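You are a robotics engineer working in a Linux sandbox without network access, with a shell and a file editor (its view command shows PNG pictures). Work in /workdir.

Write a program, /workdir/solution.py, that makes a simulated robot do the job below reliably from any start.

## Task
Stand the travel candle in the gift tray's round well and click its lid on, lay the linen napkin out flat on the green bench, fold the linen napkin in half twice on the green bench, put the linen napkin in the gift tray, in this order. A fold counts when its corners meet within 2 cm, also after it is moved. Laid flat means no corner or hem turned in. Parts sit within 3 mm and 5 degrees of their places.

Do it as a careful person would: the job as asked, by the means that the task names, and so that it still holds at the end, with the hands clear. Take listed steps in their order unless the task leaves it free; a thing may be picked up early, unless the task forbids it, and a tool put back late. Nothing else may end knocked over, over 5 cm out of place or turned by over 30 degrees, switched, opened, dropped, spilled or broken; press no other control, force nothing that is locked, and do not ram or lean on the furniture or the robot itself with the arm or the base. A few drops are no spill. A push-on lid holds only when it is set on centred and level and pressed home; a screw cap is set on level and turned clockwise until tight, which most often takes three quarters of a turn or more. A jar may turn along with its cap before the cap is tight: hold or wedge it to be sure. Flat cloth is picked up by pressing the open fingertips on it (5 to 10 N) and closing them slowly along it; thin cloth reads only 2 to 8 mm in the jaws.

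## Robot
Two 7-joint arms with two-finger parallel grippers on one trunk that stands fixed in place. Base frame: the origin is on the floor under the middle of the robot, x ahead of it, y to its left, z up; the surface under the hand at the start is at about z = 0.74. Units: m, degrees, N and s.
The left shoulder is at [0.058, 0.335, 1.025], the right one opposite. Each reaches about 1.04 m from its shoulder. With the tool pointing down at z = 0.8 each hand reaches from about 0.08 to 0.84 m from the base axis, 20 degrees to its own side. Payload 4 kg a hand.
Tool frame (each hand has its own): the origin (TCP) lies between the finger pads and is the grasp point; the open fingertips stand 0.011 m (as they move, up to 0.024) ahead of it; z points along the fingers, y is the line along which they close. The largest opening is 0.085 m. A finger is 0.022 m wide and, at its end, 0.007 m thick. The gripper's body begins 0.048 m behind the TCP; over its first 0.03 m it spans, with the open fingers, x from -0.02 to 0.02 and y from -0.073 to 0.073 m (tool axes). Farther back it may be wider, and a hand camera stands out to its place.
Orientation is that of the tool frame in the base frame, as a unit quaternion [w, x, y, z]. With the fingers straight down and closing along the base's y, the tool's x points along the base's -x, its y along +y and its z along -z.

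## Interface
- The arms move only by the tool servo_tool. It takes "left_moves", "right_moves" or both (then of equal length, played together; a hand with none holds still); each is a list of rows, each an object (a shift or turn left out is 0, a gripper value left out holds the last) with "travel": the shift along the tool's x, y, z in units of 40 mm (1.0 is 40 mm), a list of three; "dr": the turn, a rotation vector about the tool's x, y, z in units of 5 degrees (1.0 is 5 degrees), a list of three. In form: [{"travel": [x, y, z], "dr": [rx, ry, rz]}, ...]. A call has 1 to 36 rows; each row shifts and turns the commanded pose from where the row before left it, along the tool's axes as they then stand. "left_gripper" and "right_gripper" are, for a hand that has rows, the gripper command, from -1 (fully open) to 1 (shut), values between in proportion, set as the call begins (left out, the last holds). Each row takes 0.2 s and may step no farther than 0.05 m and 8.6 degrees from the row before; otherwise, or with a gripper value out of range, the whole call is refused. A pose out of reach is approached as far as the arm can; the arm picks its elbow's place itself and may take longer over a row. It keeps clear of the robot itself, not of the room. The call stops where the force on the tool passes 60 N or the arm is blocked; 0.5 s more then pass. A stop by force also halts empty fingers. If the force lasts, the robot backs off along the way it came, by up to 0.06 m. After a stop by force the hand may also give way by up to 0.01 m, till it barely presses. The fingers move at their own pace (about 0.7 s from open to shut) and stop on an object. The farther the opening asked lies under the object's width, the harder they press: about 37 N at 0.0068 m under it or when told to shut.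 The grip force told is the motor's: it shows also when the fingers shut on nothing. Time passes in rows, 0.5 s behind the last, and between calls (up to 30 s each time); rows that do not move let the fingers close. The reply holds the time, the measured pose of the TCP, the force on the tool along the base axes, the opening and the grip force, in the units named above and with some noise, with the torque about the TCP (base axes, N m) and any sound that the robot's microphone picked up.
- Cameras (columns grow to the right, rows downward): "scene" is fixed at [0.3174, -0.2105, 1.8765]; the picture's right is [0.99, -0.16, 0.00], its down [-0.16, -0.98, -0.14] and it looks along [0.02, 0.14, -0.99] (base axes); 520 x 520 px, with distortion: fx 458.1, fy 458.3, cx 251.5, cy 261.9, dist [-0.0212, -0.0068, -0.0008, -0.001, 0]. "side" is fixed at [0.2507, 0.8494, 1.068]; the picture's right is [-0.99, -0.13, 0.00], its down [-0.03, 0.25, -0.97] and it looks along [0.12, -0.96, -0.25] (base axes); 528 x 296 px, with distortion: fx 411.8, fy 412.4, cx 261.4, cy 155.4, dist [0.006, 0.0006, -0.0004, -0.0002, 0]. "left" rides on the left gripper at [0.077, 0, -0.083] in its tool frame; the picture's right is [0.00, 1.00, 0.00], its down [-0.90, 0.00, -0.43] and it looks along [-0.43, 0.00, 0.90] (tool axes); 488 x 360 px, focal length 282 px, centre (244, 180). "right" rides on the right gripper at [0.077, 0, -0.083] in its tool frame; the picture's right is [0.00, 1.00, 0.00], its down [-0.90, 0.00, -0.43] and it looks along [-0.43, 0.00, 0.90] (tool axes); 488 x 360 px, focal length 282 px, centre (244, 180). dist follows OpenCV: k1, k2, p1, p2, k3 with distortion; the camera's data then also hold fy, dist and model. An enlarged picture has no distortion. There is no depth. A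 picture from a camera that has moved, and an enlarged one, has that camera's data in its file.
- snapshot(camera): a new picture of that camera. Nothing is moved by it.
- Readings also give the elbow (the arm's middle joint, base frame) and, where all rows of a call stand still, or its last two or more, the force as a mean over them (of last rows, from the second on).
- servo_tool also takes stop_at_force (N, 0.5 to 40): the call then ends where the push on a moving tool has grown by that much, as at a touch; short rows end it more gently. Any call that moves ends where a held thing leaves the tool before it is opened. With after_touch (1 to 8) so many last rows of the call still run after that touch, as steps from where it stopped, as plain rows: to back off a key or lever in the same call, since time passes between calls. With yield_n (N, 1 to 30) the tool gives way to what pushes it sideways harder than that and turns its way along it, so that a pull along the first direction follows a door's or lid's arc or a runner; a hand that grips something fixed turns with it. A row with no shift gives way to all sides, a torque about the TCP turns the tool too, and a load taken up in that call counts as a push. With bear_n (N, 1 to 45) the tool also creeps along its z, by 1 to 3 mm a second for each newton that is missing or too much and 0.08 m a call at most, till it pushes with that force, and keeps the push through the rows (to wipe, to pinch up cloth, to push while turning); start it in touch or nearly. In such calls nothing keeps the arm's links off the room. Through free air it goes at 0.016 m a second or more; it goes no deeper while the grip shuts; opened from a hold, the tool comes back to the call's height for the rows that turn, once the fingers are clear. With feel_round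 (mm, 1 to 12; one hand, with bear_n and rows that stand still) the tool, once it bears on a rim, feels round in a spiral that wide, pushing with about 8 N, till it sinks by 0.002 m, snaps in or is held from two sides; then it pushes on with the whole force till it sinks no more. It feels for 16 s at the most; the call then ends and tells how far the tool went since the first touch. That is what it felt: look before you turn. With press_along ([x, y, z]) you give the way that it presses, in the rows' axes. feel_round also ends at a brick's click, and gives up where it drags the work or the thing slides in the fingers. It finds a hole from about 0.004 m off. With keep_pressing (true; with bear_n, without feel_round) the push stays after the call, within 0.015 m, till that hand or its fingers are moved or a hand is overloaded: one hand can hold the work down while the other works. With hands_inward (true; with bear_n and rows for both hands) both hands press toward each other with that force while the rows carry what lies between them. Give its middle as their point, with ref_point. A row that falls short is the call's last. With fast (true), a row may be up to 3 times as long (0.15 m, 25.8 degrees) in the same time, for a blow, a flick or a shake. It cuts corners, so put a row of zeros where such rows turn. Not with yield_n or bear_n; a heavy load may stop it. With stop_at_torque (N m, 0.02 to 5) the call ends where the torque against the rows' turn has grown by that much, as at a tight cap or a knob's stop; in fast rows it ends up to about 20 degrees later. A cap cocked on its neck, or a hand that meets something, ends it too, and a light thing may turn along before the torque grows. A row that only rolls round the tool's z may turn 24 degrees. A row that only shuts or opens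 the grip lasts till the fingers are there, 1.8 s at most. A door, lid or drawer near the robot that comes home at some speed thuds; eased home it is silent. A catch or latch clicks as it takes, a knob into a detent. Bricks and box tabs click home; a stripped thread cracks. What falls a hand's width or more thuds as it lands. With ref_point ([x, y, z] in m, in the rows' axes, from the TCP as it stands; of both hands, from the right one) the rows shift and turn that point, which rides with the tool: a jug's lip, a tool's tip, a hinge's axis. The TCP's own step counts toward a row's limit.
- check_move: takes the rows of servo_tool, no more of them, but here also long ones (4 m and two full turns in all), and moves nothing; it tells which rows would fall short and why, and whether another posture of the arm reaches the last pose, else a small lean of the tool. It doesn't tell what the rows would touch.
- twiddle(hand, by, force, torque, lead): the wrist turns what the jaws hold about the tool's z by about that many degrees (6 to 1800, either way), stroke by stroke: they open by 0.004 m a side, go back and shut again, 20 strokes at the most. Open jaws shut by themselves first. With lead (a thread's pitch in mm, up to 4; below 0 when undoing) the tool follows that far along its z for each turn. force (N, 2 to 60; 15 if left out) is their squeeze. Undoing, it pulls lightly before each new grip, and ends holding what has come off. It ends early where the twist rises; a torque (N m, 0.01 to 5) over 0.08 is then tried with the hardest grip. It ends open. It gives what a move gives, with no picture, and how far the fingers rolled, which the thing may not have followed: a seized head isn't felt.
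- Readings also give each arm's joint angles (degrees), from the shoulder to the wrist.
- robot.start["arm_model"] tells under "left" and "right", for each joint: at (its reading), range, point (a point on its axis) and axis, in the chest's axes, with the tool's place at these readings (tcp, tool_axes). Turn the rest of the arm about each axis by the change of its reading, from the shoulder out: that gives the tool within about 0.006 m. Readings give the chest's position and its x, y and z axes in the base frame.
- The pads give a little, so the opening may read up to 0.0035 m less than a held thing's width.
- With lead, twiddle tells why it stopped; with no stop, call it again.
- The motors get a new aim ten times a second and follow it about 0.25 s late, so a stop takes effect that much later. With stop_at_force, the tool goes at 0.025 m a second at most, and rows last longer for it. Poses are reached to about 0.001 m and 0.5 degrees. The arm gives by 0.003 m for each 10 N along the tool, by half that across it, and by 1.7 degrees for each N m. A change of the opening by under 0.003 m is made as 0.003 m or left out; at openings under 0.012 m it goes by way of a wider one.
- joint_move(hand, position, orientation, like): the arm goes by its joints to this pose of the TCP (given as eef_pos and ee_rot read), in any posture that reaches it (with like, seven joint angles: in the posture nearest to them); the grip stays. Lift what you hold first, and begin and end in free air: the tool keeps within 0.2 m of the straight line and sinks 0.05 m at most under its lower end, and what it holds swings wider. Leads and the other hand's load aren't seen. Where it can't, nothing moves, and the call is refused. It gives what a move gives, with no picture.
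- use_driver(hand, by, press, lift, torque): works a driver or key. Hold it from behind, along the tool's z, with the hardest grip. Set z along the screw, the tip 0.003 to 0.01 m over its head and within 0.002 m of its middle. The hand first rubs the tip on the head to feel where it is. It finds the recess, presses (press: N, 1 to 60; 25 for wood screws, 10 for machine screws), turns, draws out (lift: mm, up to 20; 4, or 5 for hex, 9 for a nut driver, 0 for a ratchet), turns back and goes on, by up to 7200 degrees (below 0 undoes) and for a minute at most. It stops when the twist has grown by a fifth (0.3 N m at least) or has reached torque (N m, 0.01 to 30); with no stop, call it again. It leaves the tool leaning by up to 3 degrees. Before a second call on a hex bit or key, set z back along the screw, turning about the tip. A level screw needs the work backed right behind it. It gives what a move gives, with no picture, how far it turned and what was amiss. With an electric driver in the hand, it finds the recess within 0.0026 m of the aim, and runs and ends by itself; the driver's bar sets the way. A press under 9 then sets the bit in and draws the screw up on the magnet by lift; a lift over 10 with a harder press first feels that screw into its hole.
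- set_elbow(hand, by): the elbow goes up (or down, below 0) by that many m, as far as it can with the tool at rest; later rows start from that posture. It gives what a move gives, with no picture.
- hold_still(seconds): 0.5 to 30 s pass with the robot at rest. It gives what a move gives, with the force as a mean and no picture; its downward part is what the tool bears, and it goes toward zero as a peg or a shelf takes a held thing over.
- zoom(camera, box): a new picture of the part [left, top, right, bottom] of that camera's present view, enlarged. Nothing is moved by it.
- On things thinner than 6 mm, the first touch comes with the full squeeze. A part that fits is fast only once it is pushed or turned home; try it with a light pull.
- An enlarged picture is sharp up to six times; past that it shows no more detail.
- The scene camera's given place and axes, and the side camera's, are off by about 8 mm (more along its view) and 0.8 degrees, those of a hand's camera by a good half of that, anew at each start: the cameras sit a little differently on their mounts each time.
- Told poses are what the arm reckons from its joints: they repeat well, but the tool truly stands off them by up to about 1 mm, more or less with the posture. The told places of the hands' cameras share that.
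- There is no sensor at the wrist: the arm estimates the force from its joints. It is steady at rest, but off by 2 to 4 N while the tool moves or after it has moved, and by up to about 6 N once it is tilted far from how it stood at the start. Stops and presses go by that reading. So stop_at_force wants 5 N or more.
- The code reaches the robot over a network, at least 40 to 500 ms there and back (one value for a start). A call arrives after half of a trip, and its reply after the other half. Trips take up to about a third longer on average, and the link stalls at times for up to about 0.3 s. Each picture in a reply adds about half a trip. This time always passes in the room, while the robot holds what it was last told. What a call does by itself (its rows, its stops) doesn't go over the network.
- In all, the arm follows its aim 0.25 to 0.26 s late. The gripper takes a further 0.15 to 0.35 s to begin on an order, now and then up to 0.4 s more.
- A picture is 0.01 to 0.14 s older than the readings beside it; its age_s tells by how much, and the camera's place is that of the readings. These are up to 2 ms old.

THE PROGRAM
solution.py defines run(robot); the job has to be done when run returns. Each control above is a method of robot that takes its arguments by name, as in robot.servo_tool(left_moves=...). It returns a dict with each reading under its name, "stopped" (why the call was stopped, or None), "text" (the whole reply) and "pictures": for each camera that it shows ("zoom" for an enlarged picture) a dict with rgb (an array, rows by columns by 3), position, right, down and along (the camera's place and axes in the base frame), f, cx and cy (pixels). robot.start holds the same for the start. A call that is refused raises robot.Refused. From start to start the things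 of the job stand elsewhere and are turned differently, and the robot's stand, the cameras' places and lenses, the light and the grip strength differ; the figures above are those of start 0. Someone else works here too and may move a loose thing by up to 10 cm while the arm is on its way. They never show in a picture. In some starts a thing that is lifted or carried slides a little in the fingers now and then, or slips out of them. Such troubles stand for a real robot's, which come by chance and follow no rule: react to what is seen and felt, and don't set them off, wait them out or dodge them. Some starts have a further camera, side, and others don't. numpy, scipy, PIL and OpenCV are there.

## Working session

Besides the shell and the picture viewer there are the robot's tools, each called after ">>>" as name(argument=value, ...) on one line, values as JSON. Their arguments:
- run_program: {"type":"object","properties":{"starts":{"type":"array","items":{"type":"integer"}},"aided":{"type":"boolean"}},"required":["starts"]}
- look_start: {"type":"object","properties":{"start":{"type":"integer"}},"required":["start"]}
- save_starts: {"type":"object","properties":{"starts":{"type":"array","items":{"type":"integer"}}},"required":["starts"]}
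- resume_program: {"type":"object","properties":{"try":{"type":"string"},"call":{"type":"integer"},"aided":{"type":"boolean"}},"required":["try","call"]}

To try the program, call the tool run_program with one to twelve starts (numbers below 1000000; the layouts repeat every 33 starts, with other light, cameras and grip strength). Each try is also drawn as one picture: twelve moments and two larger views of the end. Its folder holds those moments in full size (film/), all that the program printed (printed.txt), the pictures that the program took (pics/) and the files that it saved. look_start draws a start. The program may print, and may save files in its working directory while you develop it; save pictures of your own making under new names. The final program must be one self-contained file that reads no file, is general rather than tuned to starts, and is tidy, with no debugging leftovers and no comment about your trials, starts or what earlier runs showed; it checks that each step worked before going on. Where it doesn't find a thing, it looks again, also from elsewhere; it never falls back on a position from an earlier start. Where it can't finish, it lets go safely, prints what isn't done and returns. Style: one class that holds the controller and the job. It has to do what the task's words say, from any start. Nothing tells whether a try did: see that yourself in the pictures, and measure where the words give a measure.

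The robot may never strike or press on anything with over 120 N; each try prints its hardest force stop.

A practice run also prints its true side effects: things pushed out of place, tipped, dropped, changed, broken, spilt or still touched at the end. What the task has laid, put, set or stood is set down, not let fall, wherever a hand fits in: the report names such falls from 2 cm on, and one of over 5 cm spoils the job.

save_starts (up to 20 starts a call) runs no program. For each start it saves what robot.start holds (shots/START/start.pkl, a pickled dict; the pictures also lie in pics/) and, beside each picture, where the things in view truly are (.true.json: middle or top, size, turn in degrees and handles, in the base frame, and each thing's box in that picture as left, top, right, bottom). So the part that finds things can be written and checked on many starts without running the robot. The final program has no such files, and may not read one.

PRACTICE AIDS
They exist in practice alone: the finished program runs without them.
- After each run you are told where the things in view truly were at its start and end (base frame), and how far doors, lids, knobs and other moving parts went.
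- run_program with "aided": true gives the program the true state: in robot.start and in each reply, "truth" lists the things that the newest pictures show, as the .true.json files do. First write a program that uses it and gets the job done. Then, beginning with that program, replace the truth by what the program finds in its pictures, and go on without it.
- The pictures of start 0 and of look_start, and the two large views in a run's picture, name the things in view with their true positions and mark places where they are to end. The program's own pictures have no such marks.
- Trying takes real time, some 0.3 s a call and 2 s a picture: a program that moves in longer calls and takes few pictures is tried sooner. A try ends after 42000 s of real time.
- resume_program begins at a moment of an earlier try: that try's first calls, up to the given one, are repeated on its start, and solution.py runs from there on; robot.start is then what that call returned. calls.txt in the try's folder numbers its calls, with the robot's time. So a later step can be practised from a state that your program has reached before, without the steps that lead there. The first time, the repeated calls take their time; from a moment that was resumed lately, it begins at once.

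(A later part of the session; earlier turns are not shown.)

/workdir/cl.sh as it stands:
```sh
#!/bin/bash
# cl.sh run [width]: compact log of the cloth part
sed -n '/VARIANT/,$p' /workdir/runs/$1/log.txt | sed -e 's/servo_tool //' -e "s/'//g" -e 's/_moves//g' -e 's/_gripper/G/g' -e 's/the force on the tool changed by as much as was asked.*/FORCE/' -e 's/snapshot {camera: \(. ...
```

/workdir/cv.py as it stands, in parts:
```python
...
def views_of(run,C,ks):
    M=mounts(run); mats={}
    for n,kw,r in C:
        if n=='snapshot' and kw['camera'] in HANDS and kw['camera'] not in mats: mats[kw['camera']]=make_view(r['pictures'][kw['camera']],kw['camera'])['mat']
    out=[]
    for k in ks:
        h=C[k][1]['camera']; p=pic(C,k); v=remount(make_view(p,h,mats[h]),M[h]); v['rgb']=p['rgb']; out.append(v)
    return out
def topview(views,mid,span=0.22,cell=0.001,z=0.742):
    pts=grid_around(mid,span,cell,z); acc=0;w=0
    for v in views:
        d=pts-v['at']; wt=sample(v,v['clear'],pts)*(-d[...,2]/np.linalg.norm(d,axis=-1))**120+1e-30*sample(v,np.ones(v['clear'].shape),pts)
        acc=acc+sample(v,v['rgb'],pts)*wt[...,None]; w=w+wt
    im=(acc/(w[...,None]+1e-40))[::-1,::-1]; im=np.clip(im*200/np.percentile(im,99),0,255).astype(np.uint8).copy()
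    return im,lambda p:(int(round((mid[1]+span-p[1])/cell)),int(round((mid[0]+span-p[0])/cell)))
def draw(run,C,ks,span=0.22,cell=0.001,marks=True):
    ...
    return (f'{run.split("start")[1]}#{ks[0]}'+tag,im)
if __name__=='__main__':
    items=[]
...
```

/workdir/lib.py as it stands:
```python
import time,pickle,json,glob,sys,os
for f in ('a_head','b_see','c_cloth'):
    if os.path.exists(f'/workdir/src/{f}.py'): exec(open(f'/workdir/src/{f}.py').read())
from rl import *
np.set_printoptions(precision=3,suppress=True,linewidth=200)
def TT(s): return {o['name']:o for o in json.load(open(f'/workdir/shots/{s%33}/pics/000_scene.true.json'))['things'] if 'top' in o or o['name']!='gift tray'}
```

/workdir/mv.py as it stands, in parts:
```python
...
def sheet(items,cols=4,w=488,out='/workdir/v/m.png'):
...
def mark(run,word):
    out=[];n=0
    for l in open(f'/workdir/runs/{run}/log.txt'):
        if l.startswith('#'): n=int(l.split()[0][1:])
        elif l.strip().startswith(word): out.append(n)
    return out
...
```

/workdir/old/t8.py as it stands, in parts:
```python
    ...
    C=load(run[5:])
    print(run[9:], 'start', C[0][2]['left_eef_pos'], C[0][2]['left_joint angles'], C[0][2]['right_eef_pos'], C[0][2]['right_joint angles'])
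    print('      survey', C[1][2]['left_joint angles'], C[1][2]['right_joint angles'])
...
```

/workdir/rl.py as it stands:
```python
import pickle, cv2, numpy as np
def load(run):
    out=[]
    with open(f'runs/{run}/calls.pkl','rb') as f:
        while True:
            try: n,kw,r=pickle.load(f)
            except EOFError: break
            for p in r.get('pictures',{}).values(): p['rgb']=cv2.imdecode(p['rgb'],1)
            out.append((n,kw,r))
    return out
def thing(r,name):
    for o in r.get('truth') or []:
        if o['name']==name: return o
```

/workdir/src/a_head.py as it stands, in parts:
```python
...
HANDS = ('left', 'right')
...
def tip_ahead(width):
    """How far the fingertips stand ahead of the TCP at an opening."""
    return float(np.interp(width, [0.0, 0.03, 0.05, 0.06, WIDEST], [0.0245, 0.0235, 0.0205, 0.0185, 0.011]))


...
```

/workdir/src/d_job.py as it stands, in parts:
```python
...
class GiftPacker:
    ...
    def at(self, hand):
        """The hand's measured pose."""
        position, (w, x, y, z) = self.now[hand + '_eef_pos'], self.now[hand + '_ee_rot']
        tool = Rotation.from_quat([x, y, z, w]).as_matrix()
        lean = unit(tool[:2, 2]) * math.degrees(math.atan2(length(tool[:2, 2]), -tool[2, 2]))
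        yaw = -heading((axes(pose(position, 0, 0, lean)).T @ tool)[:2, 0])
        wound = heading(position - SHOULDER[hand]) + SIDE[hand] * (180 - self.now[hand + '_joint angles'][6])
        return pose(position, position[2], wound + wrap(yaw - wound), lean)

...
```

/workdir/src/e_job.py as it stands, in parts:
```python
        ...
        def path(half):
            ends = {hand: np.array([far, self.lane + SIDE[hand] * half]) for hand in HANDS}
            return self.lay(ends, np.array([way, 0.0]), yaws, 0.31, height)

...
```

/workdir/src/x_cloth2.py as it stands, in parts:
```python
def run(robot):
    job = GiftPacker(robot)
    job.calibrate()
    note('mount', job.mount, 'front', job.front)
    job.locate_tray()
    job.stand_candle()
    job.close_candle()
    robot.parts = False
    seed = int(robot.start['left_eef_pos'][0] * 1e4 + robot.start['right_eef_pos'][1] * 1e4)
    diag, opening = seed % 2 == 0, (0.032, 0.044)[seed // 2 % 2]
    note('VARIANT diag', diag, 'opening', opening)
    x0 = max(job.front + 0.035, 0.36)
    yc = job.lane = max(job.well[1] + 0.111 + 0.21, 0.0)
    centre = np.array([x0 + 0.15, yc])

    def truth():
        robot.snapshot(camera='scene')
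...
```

```bash
cd /workdir && cat > st.py <<'E'
from cv import *
# st.py cols width runs... : all napkin looks of the runs
def groups(run,C):
    out=[]
    for word in ('SEE','TAIL'):
        for n in mark(run,word):
            ks=[k for k in range(n,max(n-6,0),-1) if C[k][0]=='snapshot' and C[k][1]['camera'] in HANDS][:2 if word=='SEE' else 1]
            out.append(ks[::-1])
    return sorted(out)
if __name__=='__main__':
    items=[]
    for a in sys.argv[3:]:
        run,_,sl=a.partition(':'); C=load(run); G=groups(run,C)
        if sl: G=eval('G['+sl.replace('-',':',1).replace('m','-')+']')
        items+=[draw(run,C,g) for g in G]
    sheet(items,int(sys.argv[1]),int(sys.argv[2]))
E
for s in 0 2 4 6 10 12 13 16 22 24 28 30; do echo "== $s: $(sed -n '/VARIANT/,$p' runs/008_start$s/log.txt | awk '/^#/{n=$1} /^    (VARIANT|EMPTY|STATE|half|TAIL|FLAT)/{printf "%s%s;", n, substr($0,4,($1=="STATE")?10:30)}')"; done; python st.py 6 300 008_start0 008_start2 008_start4
```

```text
== 0:  VARIANT diag False opening 0.;#109 TAIL;#121 STATE 2.0;#127 half 0.1639;#136 STATE 1.9;#143 half 0.1544;#152 STATE 1.2;#161 TAIL;#173 STATE 0.9;#181 TAIL;#193 STATE 1.2;
== 2:  VARIANT diag True opening 0.0;#109 TAIL;#116 half 0.1942;#128 STATE 1.6;#135 half 0.1703;#144 STATE 1.4;#153 TAIL;#157 EMPTY tail;#162 TAIL;#168 half 0.1936;#176 STATE 1.9;#183 half 0.1336;#192 STATE 2.8;#199 half 0.1415;#208 STATE 2.0;
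== 4:  VARIANT diag True opening 0.0;#104 TAIL;#116 STATE 1.4;#124 TAIL;#130 half 0.1974;#138 STATE 2.2;#145 half 0.1074;#154 STATE 2.3;#161 half 0.1247;#170 STATE 1.0;#179 TAIL;#191 STATE 1.0;
== 6:  VARIANT diag False opening 0.;#104 TAIL;#115 STATE 1.9;#120 EMPTY pair;#130 STATE 1.3;#135 EMPTY kite;#147 EMPTY kite;#163 TAIL;#175 STATE 1.3;#183 TAIL;#189 half 0.1615;#201 STATE 2.1;#204 EMPTY pair;#215 STATE 2.5;
== 10:  VARIANT diag True opening 0.0;#103 EMPTY kite;#119 TAIL;
== 12:  VARIANT diag True opening 0.0;#104 TAIL;#110 half 0.1953;#118 STATE 1.0;#127 TAIL;
== 13:  VARIANT diag True opening 0.0;#144 TAIL;#149 half 0.1979;#157 STATE 1.4;#166 TAIL;#172 half 0.1754;#184 STATE 1.6;#191 half 0.1563;#200 STATE 1.4;#209 TAIL;#221 STATE 1.2;#228 TAIL;
== 16:  VARIANT diag True opening 0.0;#124 TAIL;#130 half 0.1565;#143 STATE 1.6;
== 22:  VARIANT diag False opening 0.;#104 TAIL;#110 half 0.1695;#122 STATE 1.6;#128 half 0.1699;#137 STATE 1.5;#142 EMPTY pair;#149 STATE 1.6;#156 half 0.1941;#169 STATE 1.5;#172 EMPTY pair;#183 STATE 1.3;
== 24:  VARIANT diag False opening 0.;#104 TAIL;#110 half 0.1877;#122 STATE 1.2;#131 TAIL;#137 half 0.1984;#149 STATE 1.7;#156 half 0.108;
== 28:  VARIANT diag False opening 0.;#150 TAIL;#162 STATE 2.0;#169 half 0.14;
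== 30:  VARIANT diag False opening 0.;#88 TAIL;#100 STATE 1.0;#104 EMPTY kite;#119 TAIL;#131 STATE 0.8;#135 EMPTY kite;#149 TAIL;#161 STATE 1.3;#169 TAIL;#181 STATE 1.4;#189 TAIL;#201 STATE 1.7;
```

View /workdir/v/m.png

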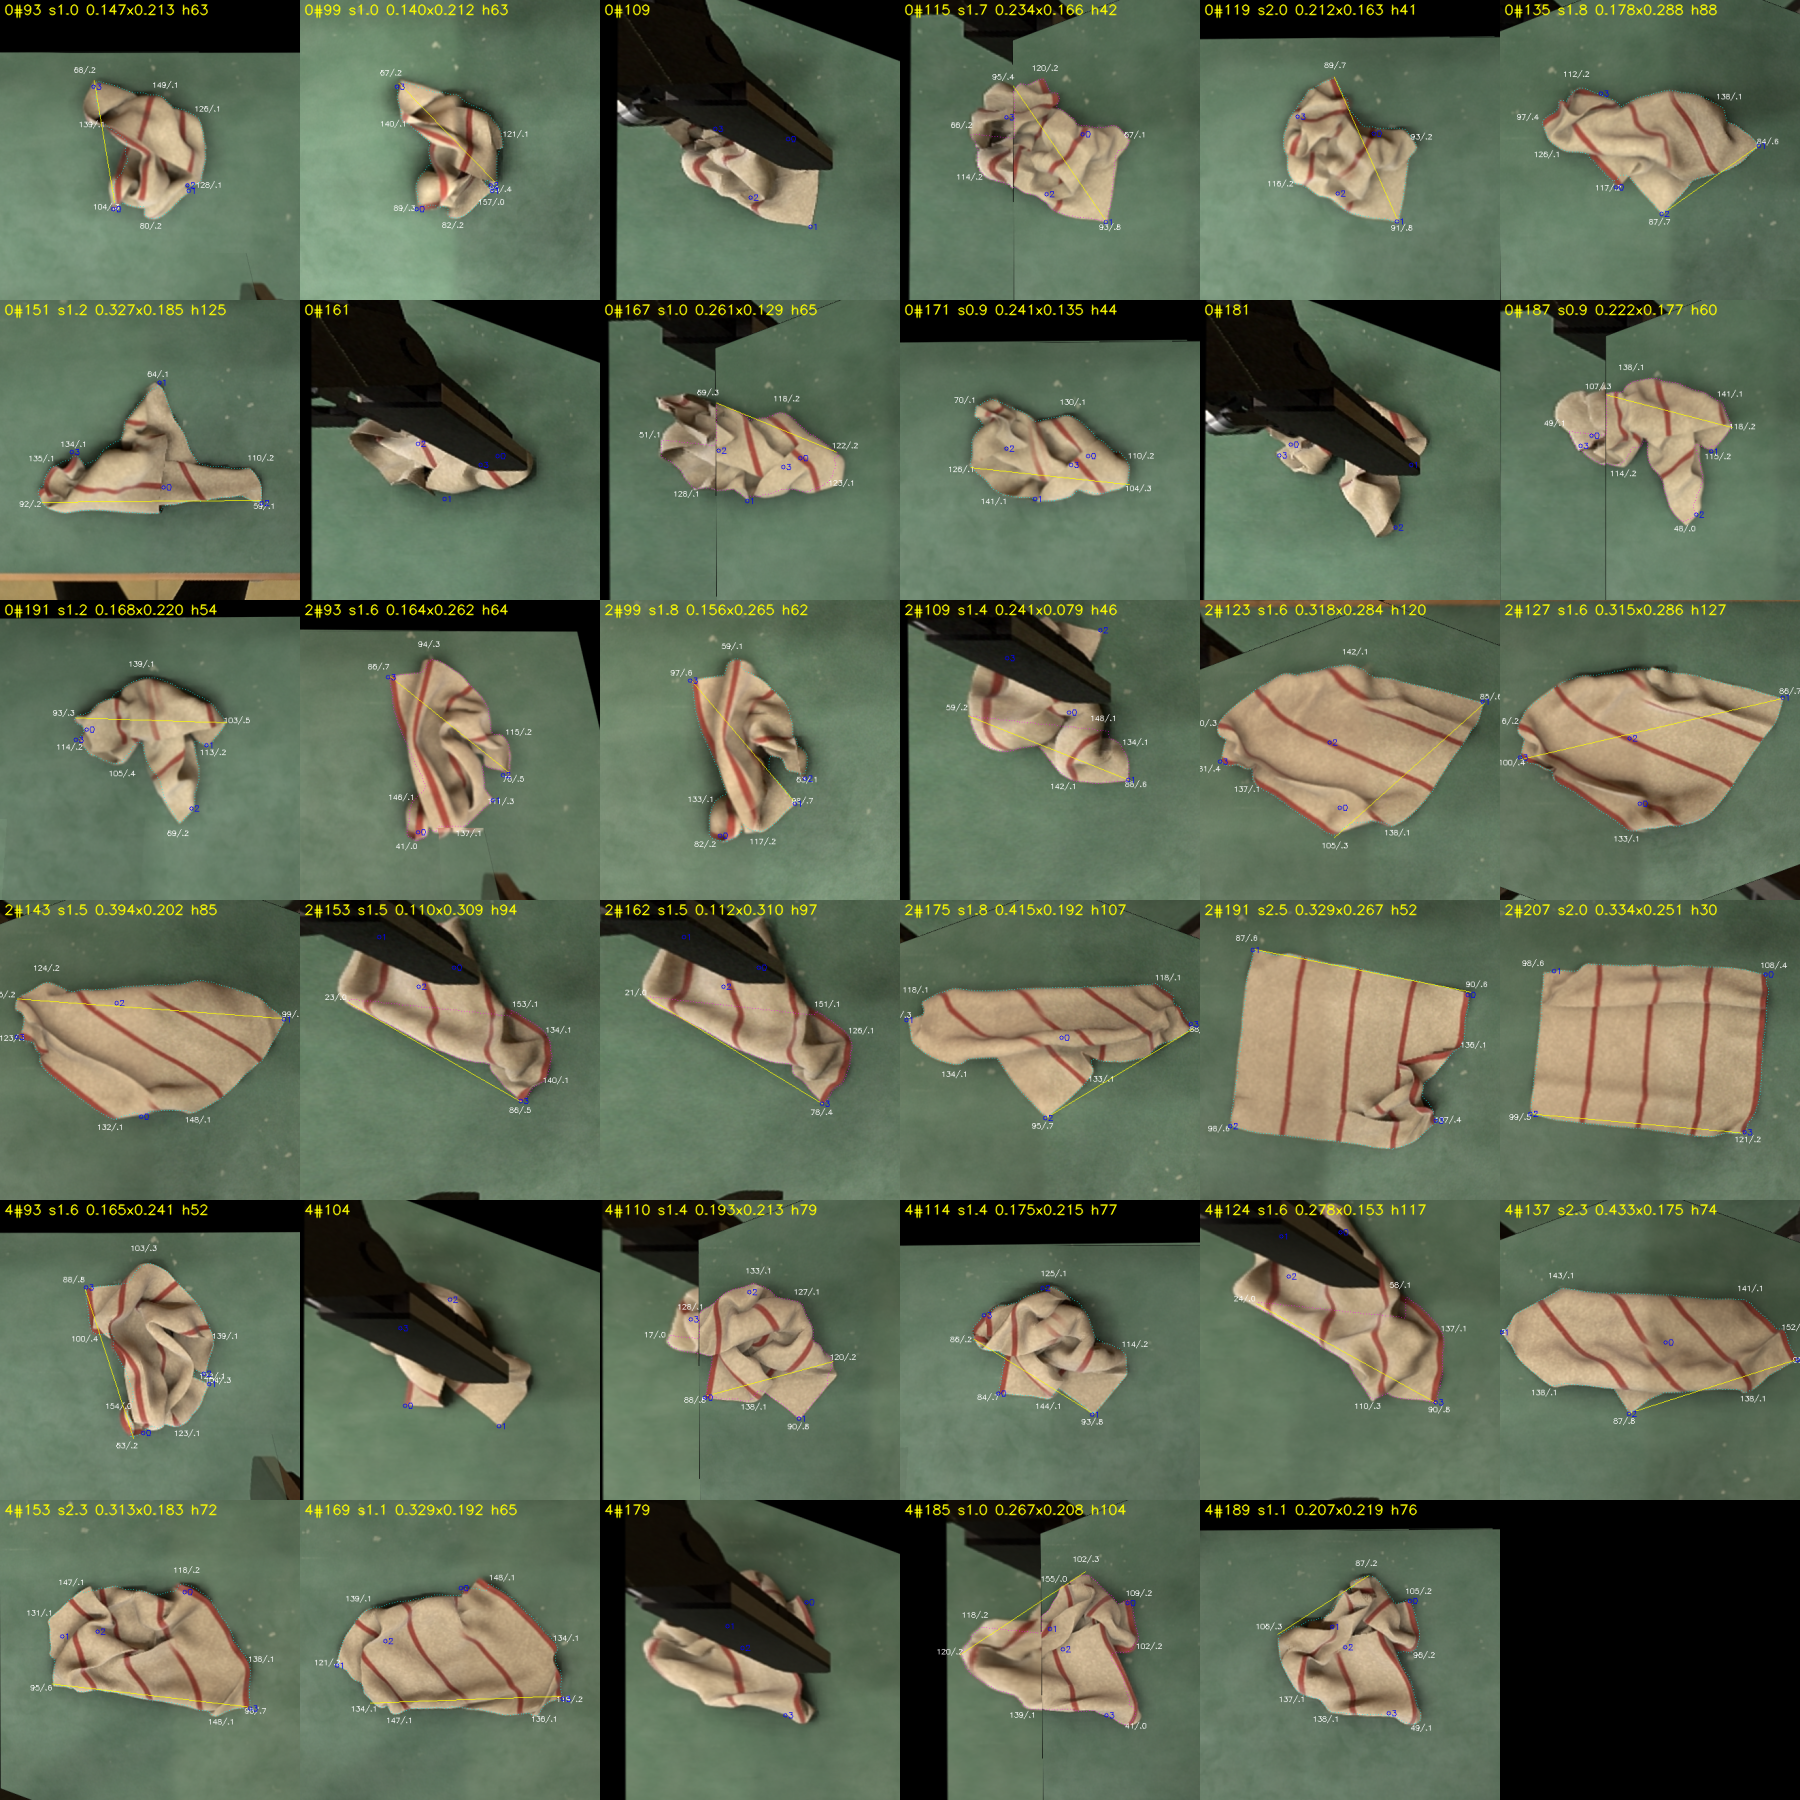

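```bash
cd /workdir && python cv.py 2 800 008_start2:191,192/207,208 && cp v/m.png v/m1.png && python st.py 6 300 008_start6:m4- 008_start13:2- 008_start22:2- 008_start16:m2- 008_start28:m3- 008_start24:3-8
```

```text
(no output)
```

View /workdir/v/m1.png

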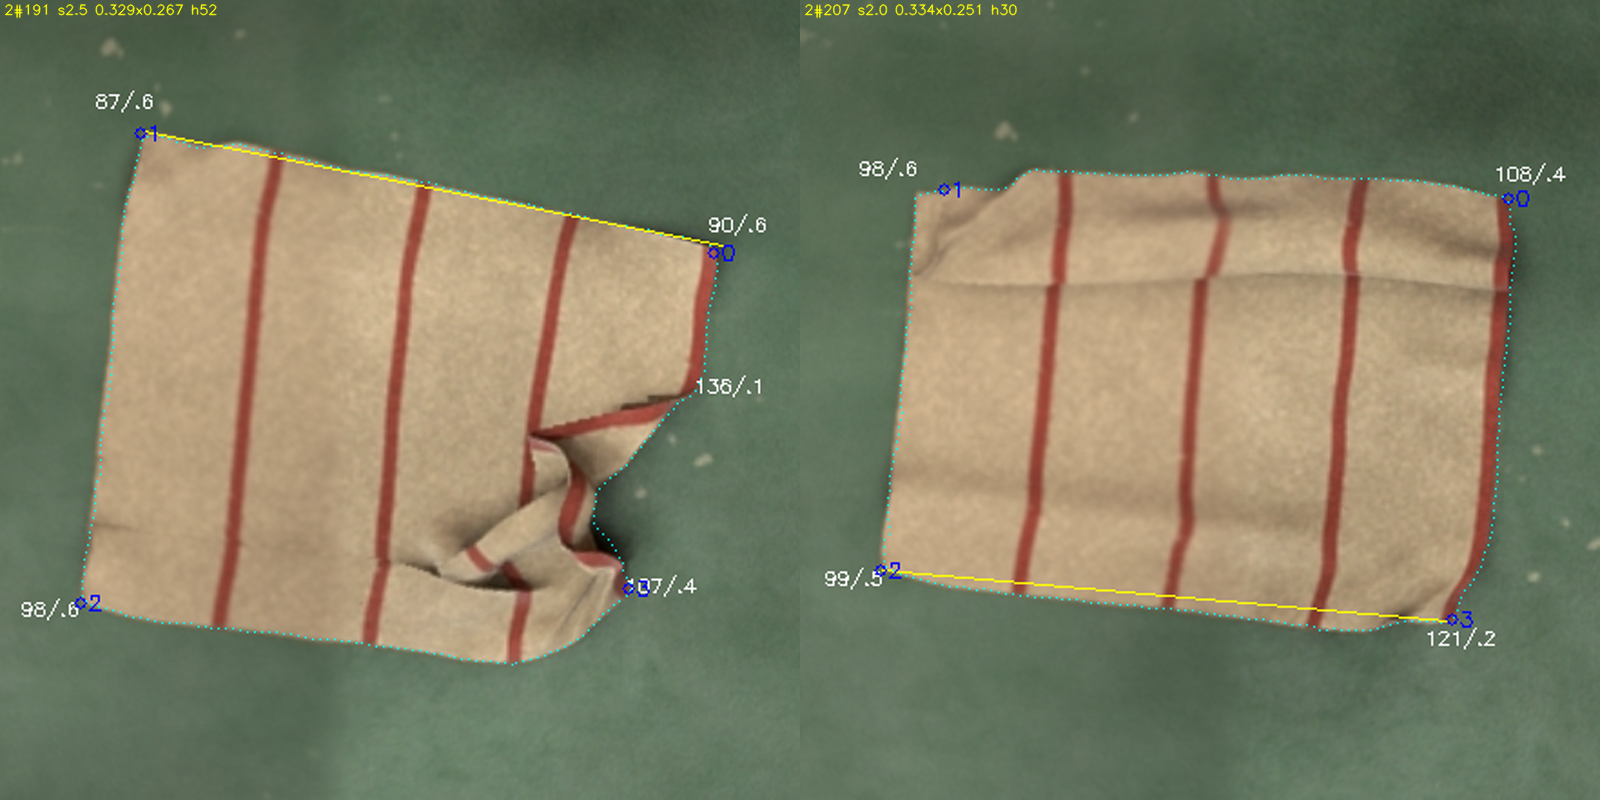

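View /workdir/v/m.png

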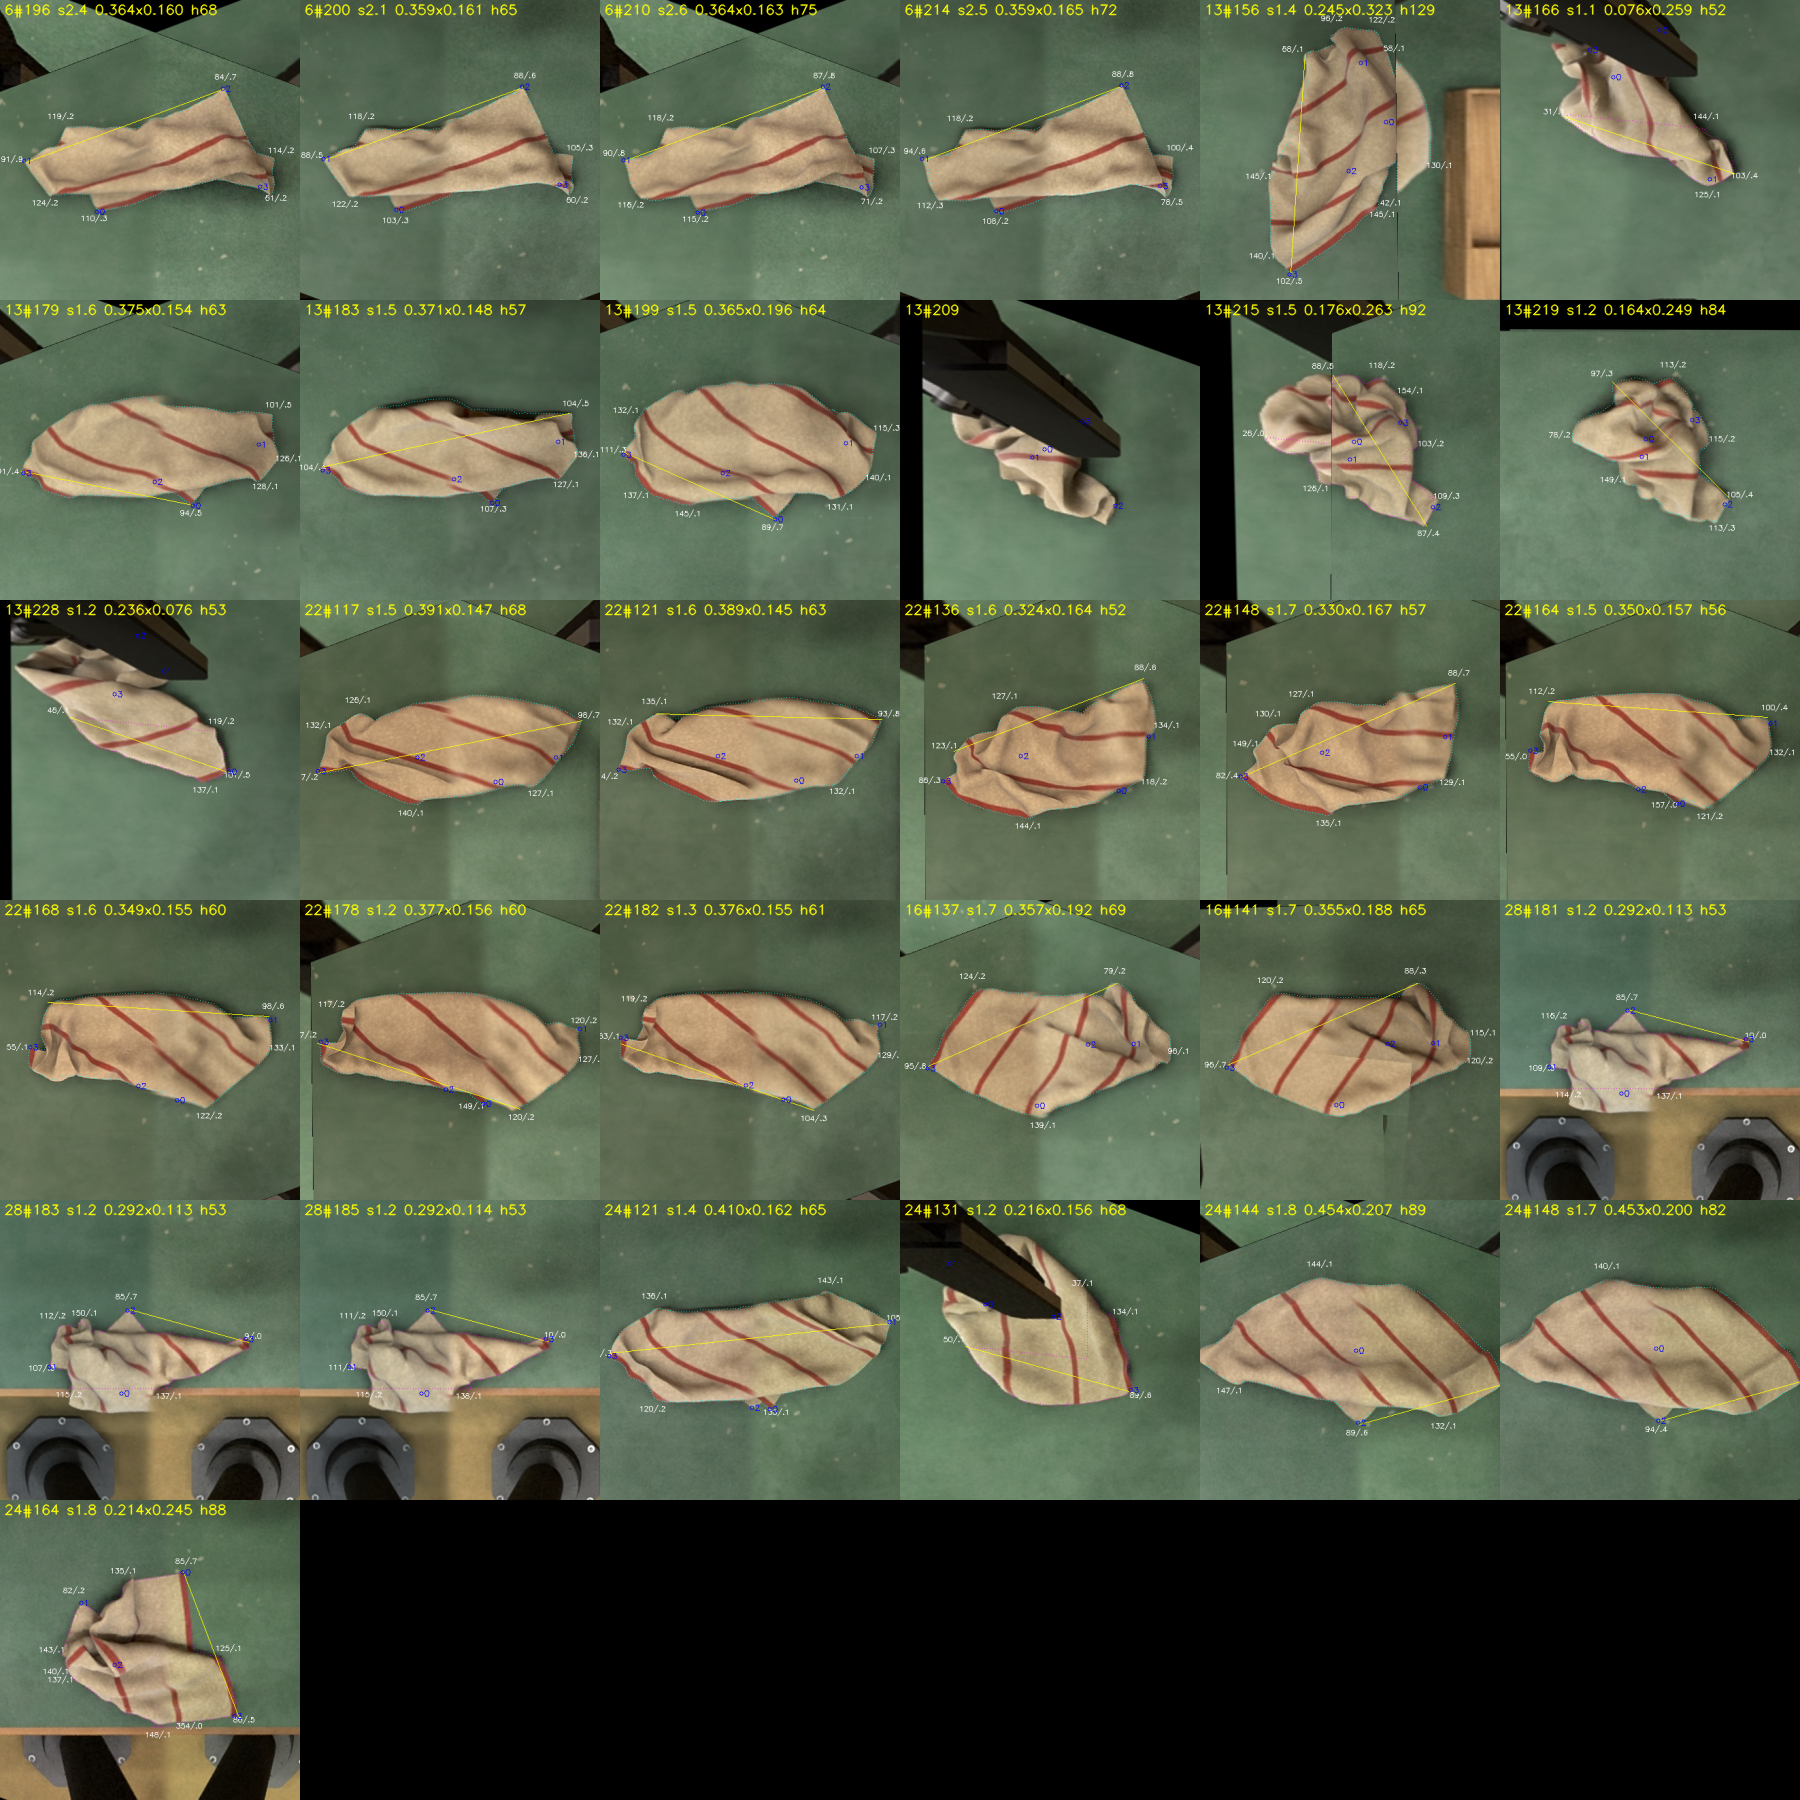

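```bash
cd /workdir && cat > pn.py <<'E'
from cv import *
# pn.py runs : every pinch, drawn on the look before it
from st import groups
items=[]; only=sys.argv[1]=='bad'
for run in sys.argv[2:]:
    C=load(run); G=groups(run,C); v0=min(mark(run,'VARIANT'))
    for k,(n,kw,r) in enumerate(C):
        if k>v0 and n=='servo_tool' and any(kw.get(h+'_gripper')==1 for h in HANDS):
            for h in HANDS:
                if kw.get(h+'_gripper')!=1: continue
                b=C[k-1][2]; w=r[h+'_width']; q=b[h+'_ee_rot']; R=Rotation.from_quat(q[1:]+q[:1]).as_matrix(); op=b[h+'_width']
                tip=np.array(b[h+'_eef_pos'])+R[:,2]*tip_ahead(op); lean=np.degrees(np.arccos(-R[2,2]))
                bad=w<0.0013
                s=f"{run.split('start')[1]}#{k}{h[0]} op{op*1e3:.0f} w{w*1e3:.1f} g{r[h+'_grasp_force']:.0f} z{(tip[2]-.74)*1e3:.1f} F{b[h+'_wrist_force'][2]:.0f}>{r[h+'_wrist_force'][2]:.0f} ln{lean:.0f} dz{R[2,1]*op*1e3:.1f} t{r['time_s']-b['time_s']:.1f}"
                if not only: print(s)
                if bad or not only:
                    g=[g for g in G if g[0]<k][-1]; im,px=topview(views_of(run,C,g),tip,0.09,0.0005)
                    for sg in (-1,1):
                        c=tip+sg*R[:,1]*(op/2+0.0035)
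                        cv2.polylines(im,[np.array([px(c+a*0.011*R[:,0]+d*0.0035*R[:,1]) for a,d in ((1,1),(1,-1),(-1,-1),(-1,1))])],True,(255,0,0) if bad else (0,255,0),1)
                    items.append((s[:44],im))
                    if only: print(s)
if items: sheet(items,6,300)
E
python pn.py bad 008_start{0,2,4,6,10,12,13,16,22,24,28,30}; grep -h "||" runs/008_start*/log.txt | grep -v "force on the tool changed\|heard: s" | sed 's/.*||//' | cut -c1-170 | sed 's/[0-9.]\+/N/g' | sort | uniq -c | sort -rn | head -20
```

```text
2#157r op41 w0.0 g18 z1.7 F10>8 ln0 dz0.0 t1.9
6#120r op32 w0.8 g2 z0.7 F6>8 ln0 dz0.0 t5.9
6#135l op36 w0.0 g2 z2.0 F7>8 ln0 dz0.3 t5.9
6#147l op48 w0.0 g1 z2.1 F8>9 ln1 dz0.4 t6.0
6#204r op32 w0.0 g30 z4.0 F7>8 ln9 dz-5.1 t2.6
10#103l op37 w0.0 g19 z2.9 F8>9 ln0 dz-0.2 t2.2
22#142l op32 w1.1 g36 z1.2 F7>8 ln0 dz0.0 t2.3
22#172r op32 w0.8 g2 z1.4 F8>8 ln0 dz-0.0 t5.8
30#104l op36 w1.2 g19 z1.7 F7>8 ln0 dz-0.0 t3.3
30#135l op37 w0.0 g20 z1.8 F7>8 ln0 dz0.2 t1.9
      3  stopped in row N (right hand): the held thing left the tool; the commanded pose is now the measured one
      3  right hand out of reach, approached as far as the arm can: row N (row N: the arm would meet the other arm; short by N m and N degrees)
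      2  stopped in row N (left hand): the held thing left the tool; the commanded pose is now the measured one
      1  left hand out of reach, approached as far as the arm can: row N (row N: joint N at its end (N is at the shoulder); short by N m and N degrees)
```

View /workdir/v/m.png

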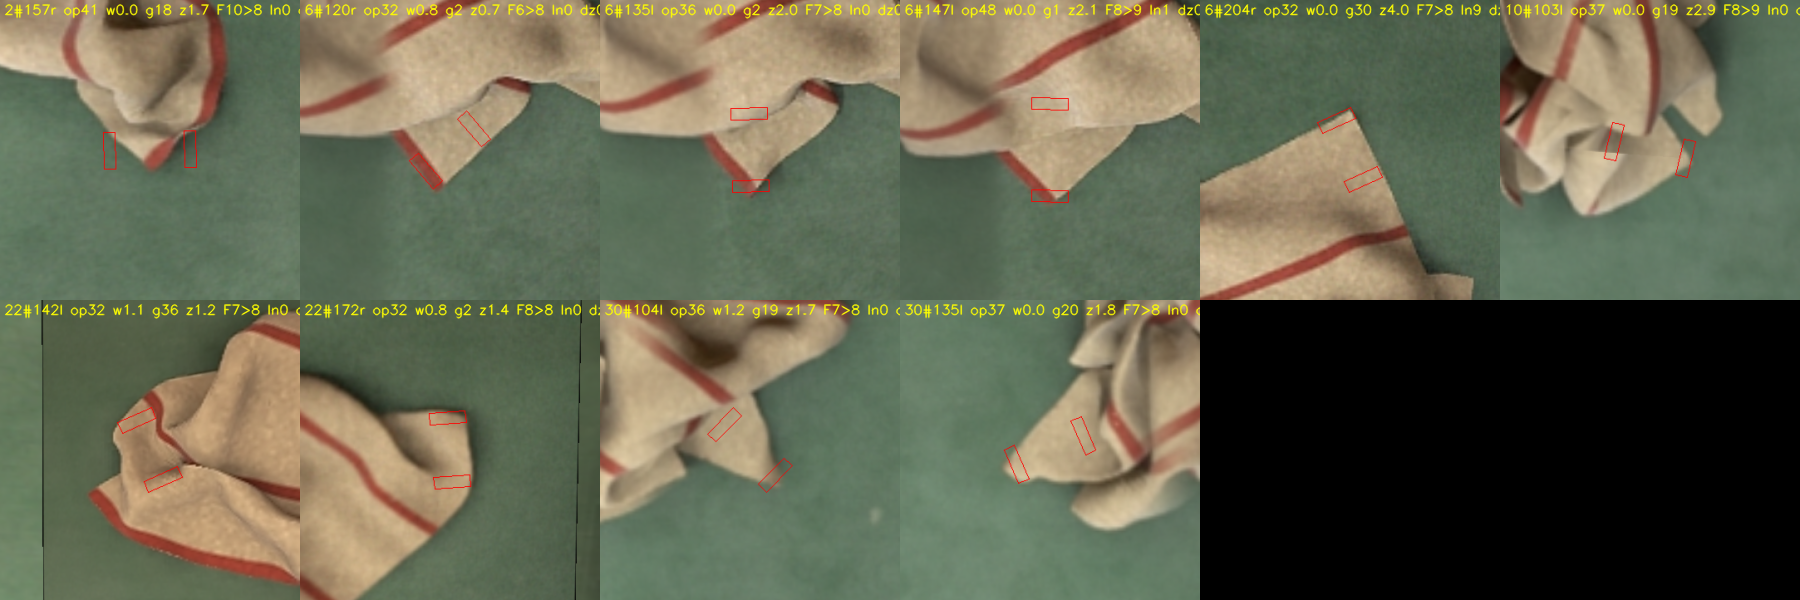

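```bash
cd /workdir && cat > pl.py <<'E'
from cv import *
for run in sys.argv[1:]:
    C=load(run); v0=min(mark(run,'VARIANT')); out=[]
    for k,(n,kw,r) in enumerate(C):
        for h in HANDS:
            if k>v0 and n=='servo_tool' and kw.get(h+'_gripper')==1:
                ws=[]
                for n2,kw2,r2 in C[k+1:]:
                    if h+'_gripper' in kw2: break
                    if h+'_moves' in kw2: ws.append(f"{r2[h+'_width']*1e3:.1f}"+('!' if 'left the tool' in str(r2['stopped']) and h+' hand' in r2['text'] else '')+('F' if 'force' in str(r2['stopped']) else ''))
                out.append(f"#{k}{h[0]} o{C[k-1][2][h+'_width']*1e3:.0f} {r[h+'_width']*1e3:.1f}/{r[h+'_grasp_force']:.0f}>"+','.join(ws))
    print(run[4:],' | '.join(out))
E
python pl.py 008_start{0,2,4,6,10,12,13,16,22,24,28,30}; ./cl.sh 008_start2 170 | sed -n '/#19[0-9]/p;/#20[0-4]/p'
```

```text
start0 #105l o36 2.0/37>2.0,2.0 | #125l o32 6.4/15>2.0,2.0F,2.0 | #125r o32 1.5/37>0.8,0.8F,0.8 | #141l o30 3.6/7>2.8,2.8F,2.8 | #141r o32 1.5/37>1.5,1.5F,1.5 | #157l o36 2.4/9>2.0,2.0 | #177l o36 2.4/37>2.4,2.4
start2 #105l o36 2.7/13>2.5,2.5,2.5,2.7,2.7,2.7 | #113r o40 2.5/4>2.5,2.5,1.5,1.5 | #133l o32 5.3/4>2.7,3.2F,3.2 | #133r o32 2.5/3>2.0,2.0F,2.0 | #149l o36 1.5/30>1.5,1.5,1.5,1.5F,1.5 | #157r o41 0.0/18> | #166r o50 2.0/30>2.0,2.0F,2.0 | #181l o33 1.3/30>0.8,0.8F,0.0! | #181r o32 2.7/11>2.7,2.7F,2.7 | #197l o32 2.0/29>2.0,2.0F,2.0 | #197r o32 1.5/30>1.5,1.5F,1.5
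start4 #99l o36 2.5/29>2.5,2.5 | #120l o36 2.2/30>2.2,2.2,2.2,2.2,2.2 | #128r o38 2.5/6>2.5,2.5,2.5 | #143l o44 2.2/27>2.2,2.2F,2.2 | #143r o44 2.5/3>2.2,2.2F,2.2 | #159l o44 6.5/16>4.0,4.0F,4.3 | #159r o45 2.9/6>2.5,2.5F,2.5 | #175l o36 3.2/8>3.2,3.2
start6 #99l o36 1.6/42>1.6,1.6 | #120l o32 1.9/42> | #120r o32 0.8/2> | #135l o36 0.0/2> | #147l o48 0.0/1> | #159l o60 4.3/4>2.9,2.9 | #179l o35 2.9/42>2.9,2.9,2.9,2.9F,2.9 | #187r o40 3.2/5>2.4,2.4F,2.4 | #204l o32 1.6/41> | #204r o32 0.0/30>
start10 #103l o37 0.0/19> | #114l o49 2.7/24>2.5,2.5
start12 #99l o37 1.9/31>1.9,1.9,1.9,1.9,1.9 | #108r o40 1.9/12>1.9,1.9,1.9 | #123l o36 1.9/37>1.9,1.9
start13 #139l o36 5.6/3>0.0!,0.0,0.0,0.0,0.0 | #147r o40 2.4/6>2.4,2.4,2.4 | #162l o37 2.1/28>2.1,2.1,2.1,2.1F,2.1 | #170r o40 2.1/27>2.1,2.1F,2.1 | #189l o44 2.1/27>2.1,2.4F,2.1 | #189r o44 2.1/27>2.1,2.1F,2.1 | #205l o36 3.2/6>2.1,2.1 | #224l o36 2.1/27>2.1,2.1
start16 #119l o36 1.5/37>1.5,1.5,1.5,1.5F,1.5 | #128r o40 4.1/7>4.1,4.1F,4.1
start22 #99l o36 2.8/11>2.8,2.5,2.5,2.5F,2.5 | #108r o40 2.0/36>2.0,2.0F,2.0 | #126l o32 2.8/4>1.7,1.7F,1.7 | #126r o32 2.0/10>2.0,2.0F,2.0 | #142l o32 1.1/36> | #142r o32 2.0/36> | #154l o32 1.7/36>1.7,1.7F,1.7 | #154r o31 2.5/35>2.5,2.5F,2.5 | #172l o32 2.0/14> | #172r o32 0.8/2>
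start24 #99l o36 2.7/28>2.5,2.5,2.5,2.5F,2.5 | #108r o41 4.0/6>2.5,2.5F,2.5 | #127l o36 2.0/28>2.0,2.0,2.0,2.0,2.0 | #135r o41 2.5/10>2.0,2.0,2.0 | #154l o45 2.0/27>2.0,2.0F,2.0 | #154r o45 2.0/28>2.0,2.0F,2.0
start28 #145l o37 1.5/35>1.5,1.5 | #167l o43 3.4/35>2.7,2.7F,2.7 | #167r o44 1.9/34>1.9,1.9F,1.9
start30 #83l o34 2.8/25>2.8,2.8 | #104l o36 1.2/19> | #115l o48 3.1/25>3.1,3.1 | #135l o37 0.0/20> | #145l o49 2.8/25>2.8,2.8 | #165l o36 1.9/25>1.9,1.9 | #185l o36 2.8/10>2.8,2.8
#190 {L: 1,R: 1,LG: -1.0,RG: -1.0} real 5 t=478.5 | l [0.5091,0.1299,1.0399] F[0.4,1.0,-0.3] w0.0853 g0.1 | r [0.5101,-0.1306,1.0395] F[0.9,-0.1,1.8] w0.0848 g0.0
#191 snap l 1
#192 snap r 1
#193 joint_move {hand: L,position: [0.61,0.094,0.89],} real 6 t=481.3 | l [0.6109,0.0947,0.8898] F[-0.7,0.6,0.7] w0.0853 g0.0
#194 joint_move {hand: R,position: [0.557,-0.186,0.89],} real 21 t=488.5 | r [0.5564,-0.1857,0.8898] F[-1.8,0.4,2.0] w0.0848 g0.1
#195 {L: 3,R: 3,LG: 0.247,RG: 0.247} real 9 t=490.3 | l [0.6101,0.0944,0.767] F[-0.5,0.9,0.0] w0.0315 g0.0 | r [0.5557,-0.1855,0.768] F[-0.1,0.3,1.7] w0.0325 g0.1
#196 {L: 4,R: 4,bear_n: 8} real 15 t=491.7 | l [0.6115,0.094,0.7647] F[-2.7,1.3,9.2] w0.032 g0.7 | r [0.5566,-0.1852,0.7644] F[-0.7,1.8,7.1] w0.0325 g0.9
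#197 {L: 2,R: 2,bear_n: 8,LG: 1.0,RG: 1.0} real 33 t=494.2 | l [0.612,0.0926,0.7655] F[-1.6,-0.5,7.1] w0.002 g28.9 | r [0.5575,-0.1834,0.7653] F[-1.2,0.9,8.6] w0.0015 g29
#198 {L: 10,R: 10} real 42 t=497.6 | l [0.3312,0.1289,1.0714] F[-0.5,-0.6,-0.4] w0.002 g29.8 | r [0.3313,-0.129,1.0713] F[-1.3,-0.2,0.6] w0.0015 g29.8
#199 {L: 24,R: 24,stop_at_force: 5} real 30 t=499.9 | l [0.3313,0.1446,1.0726] F[-0.2,-2.6,0.6] w0.002 g29.4 | r [0.3303,-0.1444,1.0716] F[-1.3,4.6,-0.3] w0.0015 g30.1 ||
#200 {L: 14,R: 14} real 42 t=503.4 | l [0.6398,0.1433,0.767] F[1.1,-1.6,0.8] w0.002 g29.7 | r [0.6407,-0.1414,0.7678] F[-0.5,3.2,5.9] w0.0015 g29.6
#201 snap s 4 nap [[0.641,-0.141,0.743],[0.647,0.153,0.742],[0.44,0.195,0.741],[0.412,-0.119,0.741]] open 0.72 top 0.756
#202 {L: 1,R: 1,LG: 0.153,RG: 0.153} real 25 t=505.9 | l [0.639,0.1441,0.7659] F[0.9,0.1,-0.3] w0.036 g0.0 | r [0.6402,-0.143,0.7688] F[-0.3,0.5,0.8] w0.0365 g0.0
#203 {L: 3,R: 3} real 8 t=507.2 | l [0.6384,0.1443,0.8908] F[-0.9,0.6,0.0] w0.036 g0.0 | r [0.6403,-0.1426,0.8897] F[-1.2,0.5,0.7] w0.0365 g0.1
#204 joint_move {hand: L,position: [0.51,0.13,1.04],} real 5 t=509.1 | l [0.51,0.1297,1.0403] F[0.3,-1.0,-0.7] w0.036 g0.2
```

```bash
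cd /workdir && cat > /tmp/h.py <<'E'
import sys; sys.path.insert(0,'/workdir')
from lib import *
for s in (0,2,4,6,10,12,13,16,22,24,28,30):
    C=load(f'008_start{s}')
    for k,(n,kw,r) in enumerate(C):
        if 'out of reach' in r.get('text',''):
            print(s,k,r['text'].split('out of reach')[1][40:160].replace('\n',' '))
            for h in HANDS: print('   ',r[h+'_eef_pos'],r[h+'_joint angles'],r[h+'_elbow'])
C=load('008_start12')
for k,(n,kw,r) in enumerate(C):
    if k>118 and 'left_elbow' in r: print(k,n,r['left_eef_pos'],r['left_joint angles'],r['left_elbow'],r['right_eef_pos'])
E
python /tmp/h.py; ./cl.sh 008_start16 250 | tail -8; ls runs/008_start12/film | head -20
```

```text
10 120 10 (row 10: the arm would meet the other arm; short by 0.02 m and 8.0 degrees) right joints allow a turn about the tool'
    [0.6915, 0.237, 0.7819] [28.4, 66.6, 52.3, 60.3, -49.5, 73.2, 15.9] [0.405, 0.1522, 1.1871]
    [0.5077, 0.0783, 0.9129] [33.8, 48.3, -19.3, 59.7, 14.9, 74.4, -72.5] [0.3228, -0.1609, 1.3061]
12 128 8 (row 8: the arm would meet the other arm; short by 0.007 m and 3.0 degrees) right joints allow a turn about the tool's
    [0.6536, 0.24, 0.7826] [24.1, 57.1, 32.6, 71.2, -31.5, 60.4, -102.2] [0.3868, 0.1911, 1.251]
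    [0.4536, 0.0726, 0.9096] [32.9, 43.4, -24.6, 71.8, 17.9, 68.6, -86.5] [0.3039, -0.1789, 1.332]
13 229 8 (row 8: the arm would meet the other arm; short by 0.008 m and 3.0 degrees) right joints allow a turn about the tool's
    [0.6553, 0.2406, 0.7836] [24.1, 57.2, 32.7, 70.7, -31.3, 60.8, -103.6] [0.3871, 0.1911, 1.2501]
    [0.4754, 0.0795, 0.9107] [33.0, 45.9, -24.3, 66.6, 18.7, 71.2, -83.8] [0.315, -0.171, 1.3199]
16 120 4 (row 4: joint 4 at its end (1 is at the shoulder); short by 0.012 m and 0.0 degrees) right_eef_pos: [0.3997, -0.3599, 
    [0.7748, 0.2534, 0.9371] [6.3, 71.5, 23.6, 1.5, -23.7, 103.8, 48.4] [0.4579, 0.292, 1.1561]
    [0.3997, -0.3599, 0.9995] [-26.8, 9.1, -24.7, 106.6, 4.2, 65.1, -19.3] [0.1139, -0.3639, 1.4409]
119 joint_move [0.5107, 0.1302, 1.04] [26.9, 25.9, 5.1, 73.9, -2.2, 80.5, -111.9] [0.2267, 0.251, 1.4029] [0.4006, -0.3598, 0.9991]
120 joint_move [0.6667, -0.1849, 0.8894] [43.8, 65.0, 16.0, 29.0, -15.8, 68.0, 4.5] [0.3401, 0.07, 1.2009] [0.4007, -0.3597, 0.999]
121 servo_tool [0.6679, -0.1846, 0.772] [43.9, 70.6, 13.9, 38.5, -16.3, 52.9, 7.0] [0.3499, 0.0581, 1.1628] [0.4007, -0.3597, 0.999]
122 servo_tool [0.6705, -0.1869, 0.7665] [43.9, 71.6, 13.9, 37.3, -16.2, 52.9, 6.7] [0.3522, 0.0571, 1.1559] [0.4006, -0.3596, 0.9991]
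123 servo_tool [0.6712, -0.1875, 0.7672] [43.8, 71.9, 14.0, 36.4, -16.1, 53.6, 6.5] [0.3529, 0.057, 1.1541] [0.4005, -0.3596, 0.9991]
124 servo_tool [0.3796, -0.088, 1.1884] [65.6, 33.8, 38.1, 36.6, -22.5, 112.3, -155.7] [0.1641, 0.117, 1.372] [0.4007, -0.3597, 0.9991]
125 servo_tool [0.654, 0.2403, 0.7828] [23.9, 57.1, 32.5, 71.2, -31.6, 60.4, -102.1] [0.3871, 0.1918, 1.251] [0.4006, -0.3597, 0.9991]
126 joint_move [0.6536, 0.2401, 0.7827] [24.1, 57.1, 32.6, 71.2, -31.5, 60.4, -102.2] [0.3868, 0.1911, 1.251] [0.4446, -0.0731, 0.9994]
128 servo_tool [0.6536, 0.24, 0.7826] [24.1, 57.1, 32.6, 71.2, -31.5, 60.4, -102.2] [0.3868, 0.1911, 1.251] [0.4536, 0.0726, 0.9096]
#146 {L: 3,R: 3,LG: -0.035,RG: -0.035} real 13 t=306.2 | l [0.7432,0.1305,0.7656] F[0.3,-1.8,0.9] w0.044 g0.0 | r [0.8167,-0.1155,0.7694] F[-2.3,0.2,5.7] w0.0449 g0.8
    Traceback (most recent call last):
    got,spots,along = pinch_pair(pair)
                        ~~~~~~~~~~^^^^^^
    return job.pinch(spots,opening),spots,along
           ~~~~~~~~~^^^^^^^^^^^^^^^^
RuntimeError: the R hand does not get to [ 0.82 -0.12  0.77]

00_0s.png
01_38s.png
02_55s.png
03_73s.png
04_96s.png
05_119s.png
06_133s.png
07_159s.png
08_196s.png
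09_233s.png
10_277s.png
11_317s.png
```

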